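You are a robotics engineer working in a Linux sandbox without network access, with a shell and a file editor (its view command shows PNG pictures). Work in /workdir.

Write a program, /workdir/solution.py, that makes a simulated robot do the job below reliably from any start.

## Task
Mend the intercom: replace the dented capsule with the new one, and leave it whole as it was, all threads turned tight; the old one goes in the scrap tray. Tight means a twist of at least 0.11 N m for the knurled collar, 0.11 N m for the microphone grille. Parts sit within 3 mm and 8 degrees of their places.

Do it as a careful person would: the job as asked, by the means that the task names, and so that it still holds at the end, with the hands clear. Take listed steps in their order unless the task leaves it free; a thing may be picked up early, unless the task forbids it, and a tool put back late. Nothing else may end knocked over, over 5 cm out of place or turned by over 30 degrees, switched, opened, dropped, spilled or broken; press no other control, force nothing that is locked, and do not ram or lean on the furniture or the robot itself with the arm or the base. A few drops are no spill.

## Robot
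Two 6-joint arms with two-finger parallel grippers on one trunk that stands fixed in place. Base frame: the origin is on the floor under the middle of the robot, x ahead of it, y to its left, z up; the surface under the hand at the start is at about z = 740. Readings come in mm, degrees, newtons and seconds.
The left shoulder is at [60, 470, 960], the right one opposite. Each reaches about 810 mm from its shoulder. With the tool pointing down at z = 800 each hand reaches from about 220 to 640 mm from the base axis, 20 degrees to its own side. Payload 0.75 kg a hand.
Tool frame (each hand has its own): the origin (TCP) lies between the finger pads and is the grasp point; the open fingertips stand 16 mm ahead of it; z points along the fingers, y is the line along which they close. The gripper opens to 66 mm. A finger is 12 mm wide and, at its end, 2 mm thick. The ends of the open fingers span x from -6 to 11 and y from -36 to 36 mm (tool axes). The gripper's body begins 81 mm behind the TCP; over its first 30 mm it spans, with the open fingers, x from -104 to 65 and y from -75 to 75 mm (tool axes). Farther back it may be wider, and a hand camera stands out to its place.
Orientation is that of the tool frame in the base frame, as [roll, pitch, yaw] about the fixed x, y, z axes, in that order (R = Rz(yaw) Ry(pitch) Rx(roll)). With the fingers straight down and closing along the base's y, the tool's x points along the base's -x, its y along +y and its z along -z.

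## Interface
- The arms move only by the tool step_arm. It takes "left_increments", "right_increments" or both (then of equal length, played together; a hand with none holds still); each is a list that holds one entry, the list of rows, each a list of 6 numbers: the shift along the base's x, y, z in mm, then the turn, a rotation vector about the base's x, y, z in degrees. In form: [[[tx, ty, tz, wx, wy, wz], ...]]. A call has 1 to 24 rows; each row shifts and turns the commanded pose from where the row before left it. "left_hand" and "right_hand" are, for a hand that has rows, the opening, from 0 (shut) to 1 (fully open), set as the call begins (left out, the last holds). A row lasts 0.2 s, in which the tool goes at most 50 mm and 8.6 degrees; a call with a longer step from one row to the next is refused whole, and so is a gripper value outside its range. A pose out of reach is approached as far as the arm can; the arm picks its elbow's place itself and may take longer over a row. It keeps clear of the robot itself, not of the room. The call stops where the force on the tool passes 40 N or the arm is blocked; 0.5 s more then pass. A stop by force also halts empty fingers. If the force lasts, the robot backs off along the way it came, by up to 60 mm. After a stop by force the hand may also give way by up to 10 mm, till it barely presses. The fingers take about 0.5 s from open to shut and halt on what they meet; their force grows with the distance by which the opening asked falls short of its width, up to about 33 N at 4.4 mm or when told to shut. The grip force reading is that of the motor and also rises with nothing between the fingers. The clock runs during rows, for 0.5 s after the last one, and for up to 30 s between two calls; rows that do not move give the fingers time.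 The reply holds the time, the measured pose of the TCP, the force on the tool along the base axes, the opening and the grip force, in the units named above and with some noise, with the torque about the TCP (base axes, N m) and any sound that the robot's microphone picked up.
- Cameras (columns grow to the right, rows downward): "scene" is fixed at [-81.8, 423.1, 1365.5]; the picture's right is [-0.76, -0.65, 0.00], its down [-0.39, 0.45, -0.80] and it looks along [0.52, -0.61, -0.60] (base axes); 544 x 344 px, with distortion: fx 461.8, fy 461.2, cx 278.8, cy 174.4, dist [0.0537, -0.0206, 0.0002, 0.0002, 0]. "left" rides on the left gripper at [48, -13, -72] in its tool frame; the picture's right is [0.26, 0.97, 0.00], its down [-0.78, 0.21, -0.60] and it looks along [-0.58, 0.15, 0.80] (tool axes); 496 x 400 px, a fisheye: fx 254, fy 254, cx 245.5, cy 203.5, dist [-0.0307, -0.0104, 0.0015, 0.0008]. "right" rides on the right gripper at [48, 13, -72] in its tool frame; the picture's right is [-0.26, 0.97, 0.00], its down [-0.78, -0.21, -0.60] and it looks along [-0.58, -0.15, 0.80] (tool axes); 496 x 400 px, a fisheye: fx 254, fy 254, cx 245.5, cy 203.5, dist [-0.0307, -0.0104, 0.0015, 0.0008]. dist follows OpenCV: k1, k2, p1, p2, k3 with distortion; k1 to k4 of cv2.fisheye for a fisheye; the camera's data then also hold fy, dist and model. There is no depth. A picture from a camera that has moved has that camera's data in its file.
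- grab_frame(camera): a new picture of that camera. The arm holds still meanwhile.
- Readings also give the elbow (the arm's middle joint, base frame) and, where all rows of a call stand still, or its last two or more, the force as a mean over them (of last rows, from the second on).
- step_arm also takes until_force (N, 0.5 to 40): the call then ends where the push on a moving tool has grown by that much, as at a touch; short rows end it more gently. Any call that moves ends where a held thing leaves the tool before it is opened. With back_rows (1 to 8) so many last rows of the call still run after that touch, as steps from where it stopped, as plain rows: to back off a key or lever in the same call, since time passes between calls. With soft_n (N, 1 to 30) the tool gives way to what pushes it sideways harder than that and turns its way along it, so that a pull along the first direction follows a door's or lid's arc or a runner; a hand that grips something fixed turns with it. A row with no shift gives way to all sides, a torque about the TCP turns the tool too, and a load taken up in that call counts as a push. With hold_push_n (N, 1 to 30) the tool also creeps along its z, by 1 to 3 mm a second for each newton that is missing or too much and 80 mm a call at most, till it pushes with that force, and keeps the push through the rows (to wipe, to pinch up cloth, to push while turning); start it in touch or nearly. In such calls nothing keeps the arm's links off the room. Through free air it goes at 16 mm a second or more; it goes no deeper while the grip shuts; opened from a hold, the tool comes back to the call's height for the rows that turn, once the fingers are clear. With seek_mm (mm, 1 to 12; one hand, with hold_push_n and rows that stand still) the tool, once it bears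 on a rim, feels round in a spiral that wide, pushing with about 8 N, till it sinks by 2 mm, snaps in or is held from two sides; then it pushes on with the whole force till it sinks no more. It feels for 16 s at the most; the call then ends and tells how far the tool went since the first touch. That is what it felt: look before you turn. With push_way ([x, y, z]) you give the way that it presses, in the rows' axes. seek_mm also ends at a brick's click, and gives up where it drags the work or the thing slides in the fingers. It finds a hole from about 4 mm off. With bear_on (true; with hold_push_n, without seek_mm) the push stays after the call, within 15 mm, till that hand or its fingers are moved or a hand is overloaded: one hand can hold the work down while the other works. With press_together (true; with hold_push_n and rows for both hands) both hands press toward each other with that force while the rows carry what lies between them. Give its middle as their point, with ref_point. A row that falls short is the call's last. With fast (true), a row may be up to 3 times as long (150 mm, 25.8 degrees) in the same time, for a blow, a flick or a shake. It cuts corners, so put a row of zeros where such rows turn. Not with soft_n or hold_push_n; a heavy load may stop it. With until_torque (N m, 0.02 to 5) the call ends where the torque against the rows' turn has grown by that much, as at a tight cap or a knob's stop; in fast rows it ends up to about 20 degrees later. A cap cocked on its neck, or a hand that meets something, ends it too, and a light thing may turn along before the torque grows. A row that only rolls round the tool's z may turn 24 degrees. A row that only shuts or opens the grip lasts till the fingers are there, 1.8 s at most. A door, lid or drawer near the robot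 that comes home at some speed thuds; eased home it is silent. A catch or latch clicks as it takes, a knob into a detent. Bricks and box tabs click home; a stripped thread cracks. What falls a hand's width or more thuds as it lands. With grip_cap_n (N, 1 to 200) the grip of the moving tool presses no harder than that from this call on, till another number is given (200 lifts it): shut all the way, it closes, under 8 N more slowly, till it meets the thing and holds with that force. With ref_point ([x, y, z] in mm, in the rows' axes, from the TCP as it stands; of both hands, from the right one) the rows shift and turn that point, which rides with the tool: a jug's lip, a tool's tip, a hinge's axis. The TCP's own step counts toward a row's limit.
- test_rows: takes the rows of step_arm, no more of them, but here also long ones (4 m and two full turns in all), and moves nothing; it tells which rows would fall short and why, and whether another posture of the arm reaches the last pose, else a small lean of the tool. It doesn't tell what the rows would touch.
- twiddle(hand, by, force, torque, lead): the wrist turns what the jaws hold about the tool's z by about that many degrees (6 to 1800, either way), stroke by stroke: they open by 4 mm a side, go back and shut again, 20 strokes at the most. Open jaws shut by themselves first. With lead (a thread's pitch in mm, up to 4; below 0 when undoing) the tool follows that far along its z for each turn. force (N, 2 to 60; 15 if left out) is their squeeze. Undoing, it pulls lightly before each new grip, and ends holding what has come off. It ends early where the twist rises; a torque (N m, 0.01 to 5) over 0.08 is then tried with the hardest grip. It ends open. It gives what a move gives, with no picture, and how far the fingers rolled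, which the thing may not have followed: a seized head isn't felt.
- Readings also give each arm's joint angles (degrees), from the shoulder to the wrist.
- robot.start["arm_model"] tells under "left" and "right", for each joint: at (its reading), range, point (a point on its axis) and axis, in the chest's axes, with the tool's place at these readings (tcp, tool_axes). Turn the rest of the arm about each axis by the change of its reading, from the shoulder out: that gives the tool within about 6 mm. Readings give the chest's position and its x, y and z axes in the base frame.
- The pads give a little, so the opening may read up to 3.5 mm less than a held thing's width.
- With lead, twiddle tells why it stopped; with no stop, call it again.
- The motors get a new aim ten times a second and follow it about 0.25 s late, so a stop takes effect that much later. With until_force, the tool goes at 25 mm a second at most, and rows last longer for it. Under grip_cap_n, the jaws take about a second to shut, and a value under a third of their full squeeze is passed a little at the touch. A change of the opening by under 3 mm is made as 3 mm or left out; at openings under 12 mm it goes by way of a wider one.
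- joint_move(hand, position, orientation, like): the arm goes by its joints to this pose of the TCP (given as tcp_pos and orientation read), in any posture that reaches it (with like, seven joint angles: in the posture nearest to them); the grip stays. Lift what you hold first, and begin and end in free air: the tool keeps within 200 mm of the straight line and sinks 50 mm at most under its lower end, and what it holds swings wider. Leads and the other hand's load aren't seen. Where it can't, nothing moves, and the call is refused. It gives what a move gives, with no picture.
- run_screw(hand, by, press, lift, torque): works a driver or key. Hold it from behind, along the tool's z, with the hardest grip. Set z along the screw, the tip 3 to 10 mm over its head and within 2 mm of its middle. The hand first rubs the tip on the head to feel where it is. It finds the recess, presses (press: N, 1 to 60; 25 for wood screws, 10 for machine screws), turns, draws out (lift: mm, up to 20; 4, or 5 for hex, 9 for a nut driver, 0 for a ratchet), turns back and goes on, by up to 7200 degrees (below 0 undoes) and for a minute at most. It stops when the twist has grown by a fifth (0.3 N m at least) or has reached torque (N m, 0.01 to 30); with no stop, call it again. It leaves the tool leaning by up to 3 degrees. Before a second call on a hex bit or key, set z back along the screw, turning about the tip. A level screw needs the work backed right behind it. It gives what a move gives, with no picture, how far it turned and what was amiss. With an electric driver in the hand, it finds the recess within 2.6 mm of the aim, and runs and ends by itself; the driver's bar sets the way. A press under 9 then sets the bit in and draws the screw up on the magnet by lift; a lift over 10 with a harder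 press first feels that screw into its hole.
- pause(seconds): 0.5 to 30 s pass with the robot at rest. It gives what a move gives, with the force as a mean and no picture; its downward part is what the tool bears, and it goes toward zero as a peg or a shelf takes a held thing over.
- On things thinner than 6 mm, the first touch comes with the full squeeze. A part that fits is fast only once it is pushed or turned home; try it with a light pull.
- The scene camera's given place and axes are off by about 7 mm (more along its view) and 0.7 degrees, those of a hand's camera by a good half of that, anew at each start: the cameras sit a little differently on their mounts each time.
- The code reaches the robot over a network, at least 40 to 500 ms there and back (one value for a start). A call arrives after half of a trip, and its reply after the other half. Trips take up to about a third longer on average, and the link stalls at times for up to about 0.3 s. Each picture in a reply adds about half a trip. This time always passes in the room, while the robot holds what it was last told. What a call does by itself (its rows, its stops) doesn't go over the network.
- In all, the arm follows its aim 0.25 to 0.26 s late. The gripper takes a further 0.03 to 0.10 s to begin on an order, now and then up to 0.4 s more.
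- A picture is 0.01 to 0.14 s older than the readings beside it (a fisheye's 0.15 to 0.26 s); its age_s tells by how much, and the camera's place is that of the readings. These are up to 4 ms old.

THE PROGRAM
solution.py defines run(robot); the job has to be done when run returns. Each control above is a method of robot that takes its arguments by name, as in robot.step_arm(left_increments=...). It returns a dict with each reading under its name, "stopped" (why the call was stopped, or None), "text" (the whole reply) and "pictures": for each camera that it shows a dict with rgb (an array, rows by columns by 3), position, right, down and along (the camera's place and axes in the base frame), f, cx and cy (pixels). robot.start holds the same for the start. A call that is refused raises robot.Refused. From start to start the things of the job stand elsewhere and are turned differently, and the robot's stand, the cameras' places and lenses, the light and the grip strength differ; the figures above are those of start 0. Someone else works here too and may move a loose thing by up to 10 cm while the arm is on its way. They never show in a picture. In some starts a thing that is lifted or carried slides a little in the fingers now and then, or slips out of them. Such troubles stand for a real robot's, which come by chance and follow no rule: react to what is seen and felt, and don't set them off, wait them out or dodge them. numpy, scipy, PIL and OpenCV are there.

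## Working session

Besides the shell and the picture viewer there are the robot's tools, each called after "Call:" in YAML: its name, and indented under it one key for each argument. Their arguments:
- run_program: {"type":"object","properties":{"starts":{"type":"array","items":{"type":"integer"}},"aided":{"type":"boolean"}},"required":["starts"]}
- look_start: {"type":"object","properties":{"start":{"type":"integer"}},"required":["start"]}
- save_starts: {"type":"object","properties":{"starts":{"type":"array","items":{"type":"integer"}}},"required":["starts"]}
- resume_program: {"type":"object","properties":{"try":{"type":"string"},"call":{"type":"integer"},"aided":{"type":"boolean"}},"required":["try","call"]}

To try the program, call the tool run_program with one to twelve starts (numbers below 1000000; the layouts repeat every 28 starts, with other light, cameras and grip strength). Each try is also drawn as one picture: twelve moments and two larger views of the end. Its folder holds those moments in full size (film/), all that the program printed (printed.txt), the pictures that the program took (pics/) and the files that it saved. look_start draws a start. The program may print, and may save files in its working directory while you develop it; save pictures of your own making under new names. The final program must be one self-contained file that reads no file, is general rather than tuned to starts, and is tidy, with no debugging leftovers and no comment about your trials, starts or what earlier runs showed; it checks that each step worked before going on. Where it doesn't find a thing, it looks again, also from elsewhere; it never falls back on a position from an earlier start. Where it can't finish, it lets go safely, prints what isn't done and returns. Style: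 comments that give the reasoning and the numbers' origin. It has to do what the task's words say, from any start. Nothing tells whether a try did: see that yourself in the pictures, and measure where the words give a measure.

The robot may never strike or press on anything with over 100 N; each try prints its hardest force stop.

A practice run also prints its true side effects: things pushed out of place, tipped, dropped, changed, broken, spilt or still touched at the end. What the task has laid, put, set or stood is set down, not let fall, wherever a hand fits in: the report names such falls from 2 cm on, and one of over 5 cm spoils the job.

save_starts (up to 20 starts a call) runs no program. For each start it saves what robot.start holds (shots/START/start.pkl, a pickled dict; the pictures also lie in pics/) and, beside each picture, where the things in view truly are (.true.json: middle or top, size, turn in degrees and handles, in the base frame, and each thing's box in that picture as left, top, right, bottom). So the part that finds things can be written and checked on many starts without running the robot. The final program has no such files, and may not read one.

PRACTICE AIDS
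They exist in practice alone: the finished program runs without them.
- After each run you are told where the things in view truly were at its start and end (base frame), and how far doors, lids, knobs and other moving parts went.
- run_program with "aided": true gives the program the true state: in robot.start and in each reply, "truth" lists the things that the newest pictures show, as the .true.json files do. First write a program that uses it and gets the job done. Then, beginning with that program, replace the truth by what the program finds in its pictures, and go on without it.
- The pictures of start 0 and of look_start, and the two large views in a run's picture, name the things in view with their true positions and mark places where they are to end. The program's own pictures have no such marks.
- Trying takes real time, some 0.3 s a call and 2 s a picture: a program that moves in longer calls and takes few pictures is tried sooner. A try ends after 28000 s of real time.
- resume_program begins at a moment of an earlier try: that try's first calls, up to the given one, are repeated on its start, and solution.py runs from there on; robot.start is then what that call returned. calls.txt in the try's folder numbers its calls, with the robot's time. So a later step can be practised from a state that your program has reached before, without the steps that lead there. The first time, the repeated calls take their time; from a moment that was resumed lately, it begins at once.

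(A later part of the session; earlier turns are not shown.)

```bash
cd /workdir; cat dev/p00_head.py dev/p10_view.py dev/p15_mount.py
```

```text
import numpy as np
import cv2
from scipy import ndimage
from scipy.optimize import least_squares
from scipy.spatial.transform import Rotation

UP = np.array([0., 0., 1.])
DOWN = np.diag([-1., 1., -1.])      # tool axes with the fingers straight down


def turn(vector):
    """Rotation matrix of a rotation vector in degrees."""
    return Rotation.from_rotvec(np.asarray(vector, float), degrees=True).as_matrix()


def turn_of(matrix):
    """Rotation vector, in degrees, of a rotation matrix."""
    return Rotation.from_matrix(matrix).as_rotvec(degrees=True)


def norm(v):
    return float(np.linalg.norm(v))


def unit(v):
    v = np.asarray(v, float)
    return v / (np.linalg.norm(v, axis=-1, keepdims=True) + 1e-12)


def swing(a, b):
    """The smallest rotation that takes direction a to direction b."""
    a, b = unit(a), unit(b)
    axis = np.cross(a, b)
    return turn(unit(axis) * np.degrees(np.arctan2(norm(axis), a @ b)))


def angle(a, b):
    return float(np.degrees(np.arccos(np.clip(unit(a) @ unit(b), -1, 1))))


def across(axis):
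    """Two unit vectors that are square to the axis and to each other."""
    u = unit(np.cross(axis, [0, 1, 0] if abs(axis[1]) < 0.8 else [1, 0, 0]))
    return u, np.cross(axis, u)


# ---------------------------------------------------------------- pictures

class View:
    """A picture with its lens. R and t place the camera in the frame that is worked in."""

    def __init__(self, picture, R=None, t=None):
        self.rgb = np.asarray(picture['rgb'], np.float32)
        self.smooth = cv2.GaussianBlur(self.rgb, (0, 0), 0.6)
        self.f = np.array([picture['f'], picture.get('fy', picture['f'])], float)
        self.c = np.array([picture['cx'], picture['cy']], float)
        self.k = np.asarray(picture.get('dist', np.zeros(5)), float)
        self.fisheye = picture.get('model') == 'fisheye'
        if R is None:
            axes = np.array([picture['right'], picture['down'], picture['along']], float).T
            R, t = Rotation.from_matrix(axes).as_matrix(), picture['position']
        self.R, self.t = R, np.array(t, float)
        self.hidden, self.slopes = np.zeros(self.rgb.shape[:2], bool), None
        if self.fisheye:
            # The lens's image circle ends about 255 px from the centre.
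            v, u = np.indices(self.hidden.shape)
            self.hidden = np.hypot(u - self.c[0], v - self.c[1]) > 250

    def bend(self, r):
        """The lens's radial factor (the scene lens's tangential terms are below 0.1 px)."""
        k, s = self.k, r * r
        if self.fisheye:
            return 1 + s * (k[0] + s * (k[1] + s * (k[2] + s * k[3])))
        s = np.minimum(s, 1.5)
        return 1 + s * (k[0] + s * (k[1] + s * k[4]))

    def project(self, points):
        p = (np.asarray(points, float) - self.t) @ self.R
        side = np.hypot(p[..., 0], p[..., 1]) + 1e-9
        r = np.arctan2(side, p[..., 2]) if self.fisheye else side / np.maximum(p[..., 2], 1e-6)
        return self.c + self.f * p[..., :2] * (r * self.bend(r) / side)[..., None]

    def rays(self, pixels):
        p = (np.asarray(pixels, float) - self.c) / self.f
        side = np.hypot(p[..., 0], p[..., 1]) + 1e-9
        r = side
        for _ in range(8):
            r = side / self.bend(r)
        off = r if self.fisheye else np.arctan(r)
        return np.concatenate([p * (np.sin(off) / side)[..., None], np.cos(off)[..., None]], -1) @ self.R.T

    def on_plane(self, pixels, point, normal=UP):
        """Where the pixels' rays meet a plane."""
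        rays = self.rays(pixels)
        return self.t + rays * ((point - self.t) @ normal / (rays @ normal))[..., None]

    def shows(self, pixels, margin=3):
        h, w = self.hidden.shape
        u, v = np.round(np.clip(pixels[..., 0], -1, w)).astype(int), np.round(np.clip(pixels[..., 1], -1, h)).astype(int)
        inside = (u >= margin) & (u < w - margin) & (v >= margin) & (v < h - margin)
        return inside & ~self.hidden[np.clip(v, 0, h - 1), np.clip(u, 0, w - 1)]

    def sample(self, pixels, image=None):
        """The picture's colours at fractional pixels."""
        image = self.smooth if image is None else image
        flat = np.asarray(pixels, np.float32).reshape(-1, 2)
        pad = np.concatenate([flat, np.zeros((-len(flat) % 256 or 256, 2), np.float32)]).reshape(-1, 256, 2)
        out = cv2.remap(image, pad, None, cv2.INTER_LINEAR, borderMode=cv2.BORDER_REPLICATE)
        return out.reshape((-1,) + image.shape[2:])[:len(flat)].reshape(pixels.shape[:-1] + image.shape[2:])

    def response(self, pixels, normals):
        """How strongly the picture changes along the normals at these pixels, from 0 to 1."""
        if self.slopes is None:
            soft = cv2.GaussianBlur(self.rgb, (0, 0), 1.0)
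            gx, gy = (cv2.Sobel(soft, cv2.CV_32F, *d, ksize=3) / 4 / (np.linalg.norm(soft, axis=2, keepdims=True) + 40)
                      for d in ((1, 0), (0, 1)))
            tensor = np.stack([(gx * gx).sum(2), (gx * gy).sum(2), (gy * gy).sum(2)], -1)
            size = tensor[..., 0] + tensor[..., 2]
            # Doubled-angle form: an edge counts for its direction, and texture cancels out.
            self.slopes = (np.stack([tensor[..., 0] - tensor[..., 2], 2 * tensor[..., 1]], -1)
                           / (size + 0.07 ** 2)[..., None] * ~self.hidden[..., None]).astype(np.float32)
        slope = self.sample(pixels, self.slopes)
        x, y = normals[..., 0], normals[..., 1]
        return np.maximum(slope[..., 0] * (x * x - y * y) + slope[..., 1] * 2 * x * y, 0) ** 2

    def edges(self, pixels, normals, reach, sign=0):
        """Searches each normal for the clearest colour step; gives its offset (px) and contrast.

        sign +1 takes only steps that brighten along the normal, -1 only those that darken.
        """
        steps = np.arange(-reach - 1.5, reach + 1.51, 0.5)
        along = normals[:, ::-1] * [1, -1]
        line = pixels[:, None] + steps[None, :, None] * normals[:, None]
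        colour = sum(self.sample(line + k * along[:, None]) for k in (-1, 0, 1)) / 3
        step = colour[:, 4:] - colour[:, :-4]
        size = np.linalg.norm(step, axis=2)
        # Contrast is counted against the local brightness, so that edges in shadow count too.
        contrast = size / (np.linalg.norm(colour[:, 2:-2], axis=2) + 40)
        contrast = contrast * np.where(sign * np.ones(len(pixels))[:, None].T * step.sum(2).T < 0, 0, 1).T
        offsets = steps[2:-2]
        peak = (size[:, 1:-1] >= size[:, :-2]) & (size[:, 1:-1] > size[:, 2:])
        score = np.sqrt(contrast[:, 1:-1]) * peak * np.exp(-0.5 * (offsets[1:-1] / (0.8 * reach)) ** 2)
        i, best = np.arange(len(pixels)), score.argmax(1) + 1
        before, here, after = size[i, best - 1], size[i, best], size[i, best + 1]
        fine = 0.25 * (before - after) / np.minimum(before - 2 * here + after, -1e-6)
        return offsets[best] + np.clip(fine, -0.5, 0.5), contrast[i, best] * (score.max(1) > 0)


# ---------------------------------------------------------------- the hand cameras

# The right camera's nominal place and axes in the tool frame; the left one is its mirror image.
MOUNT_AT = np.array([48.3, 12.9, -72.])
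MOUNT_AXES = np.array([[-0.2559, -0.7758, -0.5768], [0.9667, -0.2052, -0.1528], [0.0002, -0.5967, 0.8025]])
# Three straight edges of each finger (back, end, pad) as the hand's own camera sees them, measured
# in its pictures: two points each, in tool axes, y counted outward from the pad. The finger on the
# camera's side comes first.
FINGER_EDGES = np.array([
    [[[8.16, 2.04, 15.11], [15.07, 17.0, -19.51]],
     [[6.75, -0.04, 15.93], [1.69, -0.14, 15.64]],
     [[-2.47, 0.06, 13.91], [-22.38, 5.5, -40.67]]],
    [[[8.14, 2.3, 14.75], [15.21, 16.83, -19.69]],
     [[6.77, -0.01, 15.9], [1.71, -0.12, 15.67]],
     [[-2.51, 0.12, 13.83], [-22.6, 5.9, -40.62]]]])


class Mount:
    """Where a hand's camera truly sits on its gripper; its own fingers serve as the gauge."""

    def __init__(self, hand):
        self.side = 1 if hand == 'right' else -1
        self.nominal = np.diag([1, self.side, 1]) @ Rotation.from_matrix(MOUNT_AXES).as_matrix() @ np.diag([self.side, 1, 1])
        self.R, self.t = self.nominal, MOUNT_AT * [1, self.side, 1]

    def fingers(self, width):
        """The ends of the six finger edges at this opening."""
        ends = FINGER_EDGES.copy()
        ends[..., 1] = (ends[..., 1] + width / 2) * np.array([1, -1])[:, None, None] * self.side
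        return ends

    def finger_lines(self, view, width):
        points, tangents = [], []
        for finger, ends in zip((self.side, -self.side), self.fingers(width)):
            for (a, b), count in zip(ends, (25, 6, 40)):
                points.append(a + (b - a) * np.linspace(0, 1, count)[:, None])
                tangents.append(np.tile(finger * unit(b - a), (count, 1)))
        points = np.concatenate(points)
        pixels = view.project(points)
        normals = unit(view.project(points + 0.1 * np.concatenate(tangents)) - pixels)[:, ::-1] * [1, -1]
        inward = np.tile(np.repeat([-1, 1, 1], (25, 6, 40)), 2)
        return points, pixels, normals * inward[:, None]

    def calibrate(self, shots):
        """Fits the mount to (picture, opening) pairs; gives the share of the edges that was met."""
        start = MOUNT_AT * [1, self.side, 1]
        views = [(View(picture, self.nominal, start), width) for picture, width in shots]
        view, width = views[0]
        points, _, normals = (a[::2] for a in self.finger_lines(view, width))
        grid = np.stack(np.meshgrid(np.arange(-12., 13), np.arange(-12., 13), np.arange(-12., 13, 2)), -1).reshape(-1, 3)
        pixels, light = view.project(points - grid[:, None]), np.log(view.smooth.mean(2) + 10)
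        darker = view.sample(pixels - 2.5 * normals, light) - view.sample(pixels + 2.5 * normals, light)
        error = np.r_[grid[np.clip(darker, -0.5, 0.5).mean(1).argmax()], 0, 0, 0]
        prior = 1 / np.r_[4, 4, 4, 0.3, 0.3, 0.3] ** 2      # the mounts' stated scatter, mm and degrees
        for reach in (5, 3, 2, 2):
            rows, gaps, weights = [], [], []
            for view, width in views:
                view.R, view.t = turn(error[3:]) @ self.nominal, start + error[:3]
                points, pixels, normals = self.finger_lines(view, width)
                gap, contrast = view.edges(pixels, normals, reach, -1)
                moves = list(np.eye(3)) + [np.cross(a, points - view.t) * np.pi / 180 for a in np.eye(3)]
                rows.append(np.stack([((view.project(points - 0.05 * m) - pixels) * normals).sum(1) / 0.05
                                      for m in moves], 1))
                gaps.append(gap)
                weights.append((contrast > 0.25) & view.shows(pixels))
            A, gap, weight = np.concatenate(rows), np.concatenate(gaps), np.concatenate(weights)
            change = np.zeros(6)
            for scale in np.geomspace(0.5 * reach, 0.15 * reach, 5):
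                w = 0.5 * weight / (1 + ((gap - A @ change) / scale) ** 2)
                change = np.linalg.solve(A.T @ (A * w[:, None]) + np.diag(prior), A.T @ (w * gap) - prior * error)
            error = error + change
        self.R, self.t = turn(error[3:]) @ self.nominal, start + error[:3]
        return float(np.mean(weight & (np.abs(gap - A @ change) < 0.6)))

    def view(self, picture, width, R=np.eye(3), t=np.zeros(3)):
        """The picture as seen from a tool at R, t, with the fingers blanked out."""
        view = View(picture, self.R, self.t)
        mask = np.zeros(view.hidden.shape, np.uint8)
        for finger, (back, end, pad) in zip((self.side, -self.side), self.fingers(width)):
            y = finger * width / 2
            corners = np.array([[10, y, 16], end[1], pad[0], pad[1] + 0.55 * (pad[1] - pad[0]),
                                [20, y + finger * 60, -70], [36, y + finger * 30, -45], back[1], back[0]])
            rim = np.concatenate([np.linspace(a, b, 8) for a, b in zip(corners, np.roll(corners, -1, 0))])
            cv2.fillPoly(mask, [np.round(view.project(rim)).astype(np.int32)], 1)
        view.hidden = view.hidden | (cv2.dilate(mask, np.ones((5, 5), np.uint8)) > 0)
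        view.R, view.t = R @ self.R, R @ self.t + t
        return view
```

```bash
cd /workdir; cat dev/p20_shape.py dev/p25_parts.py
```

```text
# ---------------------------------------------------------------- round things

class Shape:
    """A turned body. The profile (radius, height in mm) runs from the foot outward and up.

    marks are further circles that show as a line: creases and changes of colour.
    """

    def __init__(self, profile, marks=(), plain=()):
        self.profile = np.array(profile, float)
        self.marks = np.array(marks, float).reshape(-1, 2)
        self.plain = set(plain)     # corners and faces whose outline is not used
        self.radius, self.height = self.profile.max(0)
        self.foot = self.profile[:, 1].min()
        # The section, drawn at 4 px a mm and pared a little, tells what lies inside the body.
        section = np.zeros((int(4 * (self.height - self.foot)) + 5, int(4 * self.radius) + 5), np.uint8)
        cv2.fillPoly(section, [np.round(4 * (self.profile - [0, self.foot]) + [0, 2]).astype(np.int32)], 1)
        self.section = cv2.erode(section, np.ones((3, 3), np.uint8)) > 0

    def holds(self, points):
        h, w = self.section.shape
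        u = np.round(4 * np.hypot(points[..., 0], points[..., 1])).astype(int)
        v = np.round(4 * (points[..., 2] - self.foot) + 2).astype(int)
        return self.section[np.clip(v, 0, h - 1), np.minimum(u, w - 1)]

    def outline(self, eye, spacing):
        """Points and tangents of the lines seen from the eye (own axes), spacing px apart.

        Also gives each point's line: 2 i for corner i, 2 i + 1 for face i, below 0 for marks.
        """
        off, bearing = np.hypot(eye[0], eye[1]) + 1e-9, np.arctan2(eye[1], eye[0])
        run = np.diff(self.profile, axis=0)
        out = unit(run[:, ::-1] * [1, -1])
        found = []

        def step(r, z):
            return spacing * max(np.hypot(off, eye[2] - z), r) / 254

        def circle(r, z):
            a = np.linspace(0, 2 * np.pi, max(int(2 * np.pi * r / step(r, z)), 12), endpoint=False)
            c, s = np.cos(a + bearing), np.sin(a + bearing)
            return np.cos(a), np.c_[r * c, r * s, np.full(len(a), z)], np.c_[-s, c, 0 * a]

        for i, (r, z) in enumerate(self.profile[:-1]):
            before = i - 1 if i or np.allclose(self.profile[0], self.profile[-1]) else None
            convex = before is not None and run[before, 0] * run[i, 1] - run[before, 1] * run[i, 0] > 0
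            if r > 0 and convex and 2 * i not in self.plain:
                cos, points, tangents = circle(r, z)
                faces = [n[0] * (off * cos - r) + n[1] * (eye[2] - z) > 0 for n in (out[before], out[i])]
                rim = faces[0] != faces[1]
                found.append((points[rim], tangents[rim], 2 * i))
            cos = (r - out[i, 1] * (eye[2] - z) / out[i, 0]) / off if out[i, 0] > 0.05 else 2
            if abs(cos) < 1 and 2 * i + 1 not in self.plain:
                count = int(norm(run[i]) * 0.6 / step(r, z)) + 1
                rz = self.profile[i] + run[i] * (np.arange(count)[:, None] + 0.5) / count
                for a in (bearing + np.arccos(cos), bearing - np.arccos(cos)):
                    lift = np.array([[np.cos(a), np.sin(a), 0], [0, 0, 1]])
                    found.append((rz @ lift, np.tile(unit(run[i]) @ lift, (count, 1)), 2 * i + 1))
        for i, (r, z) in enumerate(self.marks):
            found.append(circle(r, z)[1:] + (-1 - i,))
        return (np.concatenate([f[0] for f in found]), np.concatenate([f[1] for f in found]),
                np.concatenate([np.full(len(f[0]), f[2]) for f in found]))


class Body:
    """Shapes stacked on one axis, as (shape, height), with the place of the foot and the axis."""

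    def __init__(self, stack, foot, axis=UP):
        self.stack = [(stack, 0.)] if isinstance(stack, Shape) else list(stack)
        self.foot, self.axis = np.array(foot, float), unit(axis)

    def at(self, height):
        return self.foot + self.axis * height

    def moved(self, R, t):
        return Body(self.stack, R @ self.foot + t, R @ self.axis)

    def axes(self):
        return np.array(across(self.axis) + (self.axis,))

    def hides(self, points, eye):
        """Which of the points have this body between them and the eye."""
        axes = self.axes()
        points, eye = (points - self.foot) @ axes.T, (eye - self.foot) @ axes.T
        reach = np.r_[np.arange(0.8, 12, 0.8), np.arange(12, 150, 2.5)]
        way = points[:, None] + unit(eye - points)[:, None] * reach[None, :, None]
        return np.any([shape.holds(way - UP * z).any(1) for shape, z in self.stack], 0)

    def outline(self, view, others=(), spacing=2.5):
        """The visible lines: points, pixels, normals in the picture, and (shape, line) numbers."""
        axes = self.axes()
        eye = axes @ (view.t - self.foot)
        found = [shape.outline(eye - UP * z, spacing) for shape, z in self.stack]
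        points = np.concatenate([f[0] + UP * z for f, (_, z) in zip(found, self.stack)]) @ axes + self.foot
        tangents = np.concatenate([f[1] for f in found]) @ axes
        lines = np.concatenate([np.c_[np.full(len(f[2]), i), f[2]] for i, f in enumerate(found)])
        pixels = view.project(points)
        seen = view.shows(pixels)
        for body in (self,) + tuple(others):
            seen[seen] = ~body.hides(points[seen], view.t)
        points, pixels = points[seen], pixels[seen]
        normals = unit(view.project(points + 0.1 * tangents[seen]) - pixels)[:, ::-1] * [1, -1]
        return points, pixels, normals, lines[seen]


def fit(views, body, shift=10., tilt=3., reaches=(5, 3, 2, 1.5), others=()):
    """Moves the body till its outline lies on the edges in the pictures.

    shift (mm; one number or one for each axis) and tilt (degrees; one number, or one for turns about
    each axis) tell how far it may be from where it is given. The answer carries `support`, the share
    of its outline that met an edge, and `seen`, how many points that outline has.
    """
    views = views if isinstance(views, (list, tuple)) else [views]
    middle = 0.5 * max(shape.height + z for shape, z in body.stack)
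    prior = 1 / np.r_[shift * np.ones(3), tilt * np.ones(3)] ** 2
    total, now = np.zeros(6), body
    for reach in reaches:
        centre, rows, gaps, weights = now.at(middle), [], [], []
        for view in views:
            points, pixels, normals, _ = now.outline(view, others)
            if len(points) < 8:
                continue
            gap, contrast = view.edges(pixels, normals, reach)
            moves = list(np.eye(3)) + [np.cross(a, points - centre) * np.pi / 180 for a in np.eye(3)]
            rows.append(np.stack([((view.project(points + 0.05 * m) - pixels) * normals).sum(1) / 0.05
                                  for m in moves], 1))
            gaps.append(gap)
            weights.append(np.clip((contrast - 0.025) / 0.15, 0, 1))
        if not rows:
            now = Body(body.stack, body.foot, body.axis)
            now.support, now.seen = 0., 0
            return now
        A, gap, weight = np.concatenate(rows), np.concatenate(gaps), np.concatenate(weights)
        change = np.zeros(6)
        for scale in np.geomspace(0.6 * reach, 0.25 * reach, 6):
            # Neighbouring points share their errors, so each counts as good to about 1 px only.
            w = weight / (1 + ((gap - A @ change) / scale) ** 2) ** 2
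            change = np.linalg.solve(A.T @ (A * w[:, None]) + np.diag(prior), A.T @ (w * gap) - prior * total)
        total += change
        axis = turn(change[3:]) @ now.axis
        now = Body(body.stack, centre + change[:3] - axis * middle, axis)
    now.support = float(np.mean((np.abs(gap - A @ change) < 0.7) & (weight > 0.1)))
    now.seen = len(gap)
    return now


def slide(view, body, moves, others=(), keep=3):
    """Tries the body's outline at each (shift, turn about its foot); gives the best few, apart."""
    points, _, normals, _ = body.outline(view, others, 4)
    if len(points) < 8:
        return [body]
    shifted = points + moves[:, None, :3] + np.cross(np.radians(moves[:, None, 3:]), points - body.foot)
    pixels = view.project(shifted)
    score = view.response(pixels, normals).mean(1)
    best = []
    for _ in range(keep):
        i = score.argmax()
        best.append(Body(body.stack, body.foot + moves[i, :3], turn(moves[i, 3:]) @ body.axis))
        score[np.linalg.norm(pixels[:, ::8] - pixels[i, ::8], axis=2).mean(1) < 3] = -1
    return best


def lattice(*spans):
    """All sums of multiples of some moves; each span is (move of 6 numbers, steps to either side)."""
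    counts = np.stack(np.meshgrid(*[np.arange(-n, n + 1) for _, n in spans]), -1).reshape(-1, len(spans))
    return counts @ np.array([move for move, _ in spans], float)


def search(view, body, radius, shift=10., tilt=3., others=(), depth=0.):
    """Like fit, for a body that may be up to radius mm away across the line of sight."""
    sight = body.at(0.5 * max(shape.height + z for shape, z in body.stack)) - view.t
    pace = 1.3 * norm(sight) / view.f[0]
    spans = [(np.r_[pace * a, 0, 0, 0], int(np.ceil(radius / pace))) for a in across(unit(sight))]
    if depth:
        spans.append((np.r_[0.03 * sight, 0, 0, 0], int(np.ceil(depth / (0.03 * norm(sight))))))
    tries = [fit(view, b, shift, tilt, (3, 2, 1.5), others) for b in slide(view, body, lattice(*spans), others)]
    return max(tries, key=lambda b: b.support)


# ---------------------------------------------------------------- the parts

# Profiles measured in hand-camera pictures from many sides (radius, height in mm).
STAND = Shape([(0, 0), (55.7, 0.6), (56, 9.1), (24.7, 15.7), (18.8, 21.7), (24.6, 54.3), (24.6, 62), (0, 62)],
              [(23.9, 19.6), (56, 9.1)], plain=range(7, 13))
BOSS = Shape([(0, 0), (20.5, 0), (21.1, 4.6), (19, 6), (0, 6)], plain=(2, 5, 6))
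SOCKET = Shape([(0, 0), (14, 0), (13.7, 7.1), (8.2, 7.1), (8.2, 1), (0, 1)], [(8.2, 7.15)], plain=(2, 6))
OLD = Shape([(0, 0), (7.7, 0), (7.7, 7), (13.1, 7), (13, 8.1), (10.2, 8.6), (9.8, 30.2), (0, 30.2)], [(9.2, 30.3)])
NEW = Shape([(0, 0), (7.9, 0), (7.9, 7), (13.1, 7), (12.8, 8), (10.2, 8.6), (10.2, 28.9), (7.5, 31), (0, 31)],
            [(7.2, 31), (10.3, 19.4), (10.2, 23.9)])
RING = Shape([(10.4, 0), (13.5, 0), (13.4, 5.5), (10.4, 5.7), (10.4, 0)])
COLLAR = Shape([(14, 0), (17.9, 0), (17.8, 18.3), (10.4, 19.4), (10.4, 16), (14, 16), (14, 0)], plain=(0, 10))
FILTER = Shape([(0, 0), (17.2, 0), (16.9, 16.2), (14, 21.1), (0, 21.6)])
GRILLE = Shape([(0, 0), (25.1, 0), (25.1, 47.3), (22.5, 54.5), (0, 57)], [(22.3, 54.7), (25.1, 0)], plain=(2, 7))
BARE = [(STAND, 0), (BOSS, 62), (SOCKET, 68)]
SEAT = {OLD: 69, NEW: 69, RING: 78, COLLAR: 68, FILTER: 88, GRILLE: 62}     # mm over the stand's foot
```

```bash
cd /workdir; cat dev/p30_arm.py dev/xlib.py
```

```text
# ---------------------------------------------------------------- the arms

JOINTS = [0, 1, 3, 4, 5, 6]     # the third of the seven readings is no joint
ROLL = 165.                     # the last joint's range, less a margin of 10 degrees
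OPEN = 66.                      # mm between the open pads
# N m for each degree that a joint trails its aim, found by pressing on the table.
STIFF = np.array([0.75, 4.6, 4.0, 0.18, 0.65, 0.18])


class Trouble(Exception):
    """A step did not work; the text tells what is amiss."""


class Arm:
    """One arm. Poses are (position, axes) as read, with the axes corrected by `lean`.

    Each joint trails its aim by a sag, plus or minus a slack that depends on the way it last
    went. Both are measured here and added to the aim, so that short moves run straight.
    """

    def __init__(self, robot, hand):
        self.robot, self.hand, self.model = robot, hand, robot.start['arm_model'][hand]
        self.mount, self.lean = Mount(hand), np.eye(3)
        self.slack = np.array([0.1, 0.6, 0.35, 0.1, 0.2, 0.15])     # degrees, till measure_slack has run
        self.sag, self.way = np.zeros(6), np.zeros(6)
        self.read(robot.start)
        self.aim = None

    def read(self, reply):
        self.reply = reply
        value = {key[len(self.hand) + 1:]: reply[key] for key in reply if key.startswith(self.hand + '_')}
        self.p = np.array(value['tcp_pos'], float)
        self.R_read = Rotation.from_euler('xyz', value['orientation'], degrees=True).as_matrix()
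        self.q = self.joints_for(self.p, self.R_read, np.array(value['joint angles'], float)[JOINTS])
        self.width = float(value['gripper_width'])
        self.force = np.array(value.get('mean force', value['ft_force']), float)
        self.torque = np.array(value['torque'], float)

    @property
    def R(self):
        return self.lean @ self.R_read

    def chain(self, q):
        """The tool's position and axes at these joint angles, and the joints' points and axes."""
        R, t = np.eye(3), np.array(self.robot.start['chest position'], float)
        points, axes = [], []
        for j, reading in zip(JOINTS, q):
            point, axis = np.array(self.model['point'][j]), unit(self.model['axis'][j])
            points.append(R @ point + t)
            axes.append(R @ axis)
            step = turn(axis * (reading - self.model['at'][j]))
            R, t = R @ step, t + R @ (point - step @ point)
        tool = Rotation.from_matrix(np.transpose(self.model['tool_axes'])).as_matrix()
        return R @ self.model['tcp'] + t, R @ tool, np.array(points), np.array(axes)

    def joints_for(self, p, R, q):
        """The joint angles nearest to q that give this pose as read (Newton's method)."""
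        for _ in range(25):
            at, axes_now, points, axes = self.chain(q)
            miss = np.r_[p - at, turn_of(R @ axes_now.T)]
            if np.abs(miss).max() < 1e-3:
                break
            jacobian = np.c_[np.radians(np.cross(axes, at - points)), axes].T
            step = np.linalg.solve(jacobian.T @ jacobian + 1e-4 * np.eye(6), jacobian.T @ miss)
            q = q + step * min(1, 25 / np.abs(step).max())
        return q

    def sync(self):
        """A joint move sets the commanded pose outright, so that it is known from then on."""
        p, R = self.chain(self.q + self.sag)[:2]
        orientation = Rotation.from_matrix(R).as_euler('xyz', degrees=True)
        self.read(self.robot.joint_move(hand=self.hand, position=p.tolist(), orientation=orientation.tolist(),
                                        like=np.insert(self.q, 2, 0).tolist()))
        self.aim = p, R

    def send(self, aims, **options):
        """Leads the commanded pose through these poses, a row for each; tells if it was stopped."""
        rows, (p, R) = [], self.aim
        for next_p, next_R in aims:
            row = np.r_[next_p - p, turn_of(next_R @ R.T)]
            limit = 23 if norm(row[:3]) < 0.5 and norm(np.cross(row[3:], R[:, 2])) < 0.05 else 8.4
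            parts = int(max(norm(row[:3]) / 48, norm(row[3:]) / limit)) + 1
            rows += [row / parts] * parts
            p, R = next_p, next_R
        for first in range(0, len(rows), 24):
            some = rows[first:first + 24]
            self.read(self.robot.step_arm(**{self.hand + '_increments': [np.array(some).tolist()]}, **options))
            for row in some:
                self.aim = self.aim[0] + row[:3], turn(row[3:]) @ self.aim[1]
            if 'now the measured one' in self.reply['text']:
                self.aim = self.p.copy(), self.R_read
            if 'out of reach' in self.reply['text']:
                self.sync()
                return True
            if self.reply['stopped']:
                return True
        return False

    def path(self, p, R, pace, spin=8., ease=True):
        """Joint angles along the straight way to a pose, at most pace mm and spin degrees a row.

        The last joint turns on its own, the way round that keeps it in its range.
        """
        goal = self.lean.T @ R
        shift, tip = p - self.p, turn_of(swing(self.R_read[:, 2], goal[:, 2]))

        def along(shares):
            path = [self.q]
            for s in shares:
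                path.append(self.joints_for(self.p + s * shift, turn(s * tip) @ self.R_read, path[-1]))

        end = along([0.25, 0.5, 0.75, 1])[-1, 5] + turn_of(self.R_read.T @ turn(-tip) @ goal)[2]
        end = np.clip((end + 180) % 360 - 180, -ROLL - 5, ROLL + 5)
        count = max(norm(shift) / pace, (norm(tip) + abs(end - self.q[5])) / spin, 0.1)
        count = int(np.ceil(count * (1.3 if ease else 1)))
        shares = np.arange(1, count + 1) / count
        if ease:
            # Slowing down at the end lets the joints catch up, so that the miss shows the sag.
            shares = shares + 0.9 * shares ** 2 * (1 - shares)
        path = along(shares)
        path[1:, 5] = self.q[5] + shares * (end - self.q[5])
        return path

    def follow(self, path, learn=1., relax=True, **options):
        """Runs the joints along a path; a row of its own first takes up the slack.

        learn is the share of the miss that is put down to sag. relax ends with the aim in the
        middle of the slack, since a joint that is left at its edge creeps on.
        """
        aims, turned = [], path[0]
        for q in path[1:]:
            # A joint that sticks cannot make a step much under 0.1 degrees.
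            back = (np.abs(q - turned) > 0.06) & (np.sign(q - turned) != self.way)
            self.way = np.where(back, np.sign(q - turned), self.way)
            if back.any() and not aims:
                aims.append(turned + self.sag + self.slack * self.way)
            turned = np.where(np.sign(q - turned) == self.way, q, turned)
            aims.append(turned + self.sag + self.slack * self.way)
        driven = self.way != 0
        if relax:
            aims += [aims[-1], turned + self.sag]
            self.way = np.zeros(6)
        stopped = self.send([self.chain(q)[:2] for q in aims], **options)
        if not stopped:
            self.sag = self.sag + learn * driven * (turned - self.q)
        return stopped

    def go(self, p, R=None, pace=35., spin=7.5, **options):
        return self.follow(self.path(np.asarray(p, float), self.R if R is None else R, pace, spin), **options)

    def settle(self, p, R, pace=5., within=0.6):
        """Goes to a pose in free air. The joints stick and slip by about 0.5 mm, so it may take tries."""
        for attempt in range(10):
            self.go(p, R, pace, learn=0.5)
            miss = self.p - p
            if max(norm(miss[:2]), 0.5 * abs(miss[2]), angle(self.R[:, 2], R[:, 2])) < within * (1 + 0.08 * attempt):
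                break
        return attempt

    def measure_slack(self):
        """Swings all joints by 2.5 degrees to and fro, well beyond their slack."""
        start, misses = self.q, []
        signs = np.array([1, -1, -1, 1, 1, 1])
        for way in (signs, -signs) * 3:
            goal = start + 1.25 * way
            self.follow(np.linspace(self.q, goal, 7), learn=0.)
            misses.append(goal - self.q)
        to, fro = np.mean(misses[0::2], 0), np.mean(misses[1::2], 0)
        self.slack = np.clip(self.slack + signs * (to - fro) / 2, 0.02, 2)
        self.sag = self.sag + (to + fro) / 2

    def touch(self, shift, force=4., pace=1.):
        """Moves by the shift or till it meets something, and tells if it did."""
        path = self.path(self.p + shift, self.R, pace, ease=False)
        # The first step stands alone, as the change of the joints' friction would pass for a touch.
        self.follow(path[:2], learn=0., relax=False)
        first = self.aim[0]
        if not self.follow(path[1:], learn=0., relax=False, until_force=force):
            return False
        # The stop leaves the aim on its line, as far as the tool got.
        self.aim = first + unit(shift) * ((self.p - first) @ unit(shift)), self.aim[1]
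        return True

    def load(self, force):
        """How far the joints' aims must lead to push with this force (N, base axes) and no other."""
        at, _, points, axes = self.chain(self.q)
        lead = np.cross(axes, at - points) @ force / 1000 / STIFF
        return lead + self.slack * np.clip(lead / 0.1, -1, 1)

    def roll(self, degrees, rise=0., pace=20., **options):
        """Turns the last joint alone, about the commanded z, while the aim rises by so many mm."""
        p, R = self.aim
        count = int(np.ceil(abs(degrees) / pace)) or 1
        stopped = self.send([(p + UP * rise * s, R @ turn(UP * degrees * s))
                             for s in np.arange(1, count + 1) / count], **options)
        return stopped

    def grip(self, width, force=200.):
        """Opens to this width, or shuts (0) with at most this force."""
        self.send([self.aim], **{self.hand + '_hand': min(width / OPEN, 1.)}, grip_cap_n=force)

    def look(self):
        """A picture from the hand, placed by the reading that comes with it."""
        picture = self.robot.grab_frame(camera=self.hand)['pictures'][self.hand]
        given = View(picture)
        R = given.R @ self.mount.nominal.T
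        p = given.t - R @ (MOUNT_AT * [1, self.mount.side, 1])
        view = self.mount.view(picture, self.width, self.lean @ R, p)
        view.tool = self.lean @ R, p
        return view


import pickle
np.set_printoptions(precision=2,suppress=True,linewidth=200)
class Spy:
    def __init__(s,r): s.r=r; s.start=r.start; s.Refused=r.Refused; s.truth=r.start.get('truth'); s.n=0
    def __getattr__(s,k):
        f=getattr(s.r,k)
        def g(**a):
            o=f(**a); s.n+=1
            if k=='grab_frame': s.truth=o.get('truth',s.truth)
            else:
                ex=[l for l in o.get('text','').split('\n') if not l.startswith(('left_','right_','chest','time','stops so far')) and 'joints allow' not in l]
                if ex: print('   >>',s.n,k,' | '.join(ex))
            return o
        return g
def tr(robot,*names):
    for t in robot.truth or []:
        if 'centre' in t and t['name'] not in('intercom leaflet','scrap tray','t-shirt','capsule board') and (not names or any(n in t['name'] for n in names)): print('      T',t['name'],t['centre'],t.get('size'),'yaw',t.get('yaw'),'tilt',t.get('tilt'),t.get('foot_top_z'))
def snap(a,tag):
    v=a.look(); v.slopes=None; v.truth=a.robot.truth; v.width=a.width
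    d=dict(v.__dict__); d['rgb']=d['rgb'].astype('uint8'); del d['smooth']; pickle.dump(d,open(tag+'.view','wb')); return v
def keep(a,L,**k):
    pickle.dump(dict(arms=[{n:getattr(x,n) for n in('lean','slack','sag','way','aim','model')}|dict(mR=x.mount.R,mt=x.mount.t) for x in(a,L)],**k),open(f'state{a.robot.n}.pkl','wb')); print('state kept at',a.robot.n)
def back(robot,f):
    d=pickle.load(open(f,'rb')); robot.start['arm_model']={'right':d['arms'][0]['model'],'left':d['arms'][1]['model']}; out=[]
    robot.n=int(f.split('state')[-1][:-4])
    for h,s in zip(('right','left'),d['arms']):
        x=Arm(robot,h); x.mount.R=s.pop('mR'); x.mount.t=s.pop('mt'); x.__dict__.update(s); out.append(x)
    return out[0],out[1],d
def st(a,tag): print(tag,'p',a.p,'tilt',turn_of(swing(-UP,a.R[:,2]))[:2],'j6',round(a.q[5],1),'w',a.width,'F',a.force,'T',a.torque,'t',a.reply['time'])
def upright(a): return swing(a.R[:,2],-UP)@a.R
def orbit(a,c,tag,dist=70,angs=(0,25,45,60),rolls=(0,)):
    az=np.degrees(np.arctan2(c[1]+470,c[0]-60)); k=0
    for rl in rolls:
        for ang in (angs if k==0 else angs[::-1]):
            R=turn([0,0,az-35])@turn([0,-ang,0])@DOWN@turn([0,0,rl])
            a.go(c-dist*R[:,2]-5*R[:,0],R); a.send([a.aim]*2); snap(a,f'{tag}{k}'); k+=1
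    a.go(c+UP*max(dist,70),turn([0,0,az])@DOWN)

def lag(a): return a.joints_for(*a.aim,a.q)-a.q
def tau(a):
    at,_,P,A=a.chain(a.q); return np.cross(A,at-P)@a.force/1000+A@a.torque
def rock(a,axis,deg,pivot,pace=1,**o):
    p,R=a.aim; n=int(abs(deg)/pace)+1
    return a.send([(pivot+turn(axis*deg*s)@(p-pivot),turn(axis*deg*s)@R) for s in np.arange(1,n+1)/n],**o)
def kz(a):
    at,_,P,A=a.chain(a.q); J=np.cross(A,at-P)/1000
    return np.linalg.inv(np.radians(J.T@(J/STIFF[:,None])))[2,2]/1000
def lower(a,p,R,force=7,step=1.5,verbose=True):
    k=kz(a); z=a.p[2]; base=None
    while z>p[2]:
        z=max(z-step,p[2])
        q=a.joints_for(np.r_[p[:2],z],a.lean.T@R,a.q)
        a.follow(np.linspace(a.q if base is None else base,q,3),learn=0,relax=False); base=q
        lead=a.p[2]-z
        if verbose: print('   low z',round(z,1),'miss',a.p-np.r_[p[:2],z],'F',a.force,'N',round(lead*k,1),'lag',lag(a)-a.sag)
        if lead*k>force: break
    return a.p[2]-p[2]
def inhand(a,v,shape,guess,tilt=.3):
    R,p=v.tool; b=Body(shape,p+R@guess,-R[:,2]); b=search(v,b,3,shift=2,tilt=tilt); b=fit(v,b,shift=2,tilt=tilt)
    h=b.moved(R.T,-R.T@p); print('  inhand',h.foot,h.axis*57.3,round(b.support,2),b.seen); return h
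def seemic(a,tag,foot,stack,held=None,rad=3):
    v=snap(a,tag); oth=[held.moved(*v.tool)] if held else []
    b=search(v,Body(stack,foot),rad,others=oth); b=fit(v,b,others=oth); print('  mic',b.at(76),b.axis*57.3,round(b.support,2),b.seen); return v,b

def pick(a,shape,c,h,x,w,force,tag,j6=None):
    c=np.array(c,float); a.go(np.r_[a.p[:2],880]); a.go(np.r_[c[:2],880],upright(a))
    if j6 is not None: a.roll(j6-a.q[5])
    a.grip(w); R=upright(a); a.go(c+UP*(h+45),R)
    v=snap(a,tag+'0'); b=search(v,Body(shape,c),8,depth=4,tilt=.5); print(b.foot,b.support)
    a.settle(b.at(h+12)-x*R[:,0],R); v=snap(a,tag+'1'); b=fit(v,b,tilt=.5); print(b.foot,b.support)
    a.settle(b.at(h)-x*R[:,0],R); v=snap(a,tag+'2'); b=fit(v,b,tilt=.5); print(b.foot,b.support)
    a.grip(0,min(force,6)); a.grip(0,force); st(a,'shut'); a.go(a.p+UP*40); v=snap(a,tag+'3'); return inhand(a,v,shape,np.array([x,0,h]))
def hover(a,held,foot,stack,top,tag,j6=None):
    a.go(np.r_[a.p[:2],foot[2]+top+held.foot[2]+25]); a.go(np.r_[foot[:2],a.p[2]],upright(a))
    if j6 is not None: a.roll(j6-a.q[5])
    R=upright(a)
    for h in (top+12,top+3):
        print('tries',a.settle(foot+UP*h-R@held.foot,R)); v,b=seemic(a,f'{tag}{h}',foot,stack,held); foot=b.at(top)-UP*top
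    a.settle(foot+UP*(top+3)-R@held.foot,R,within=.4); st(a,'hover'); return foot,R
```

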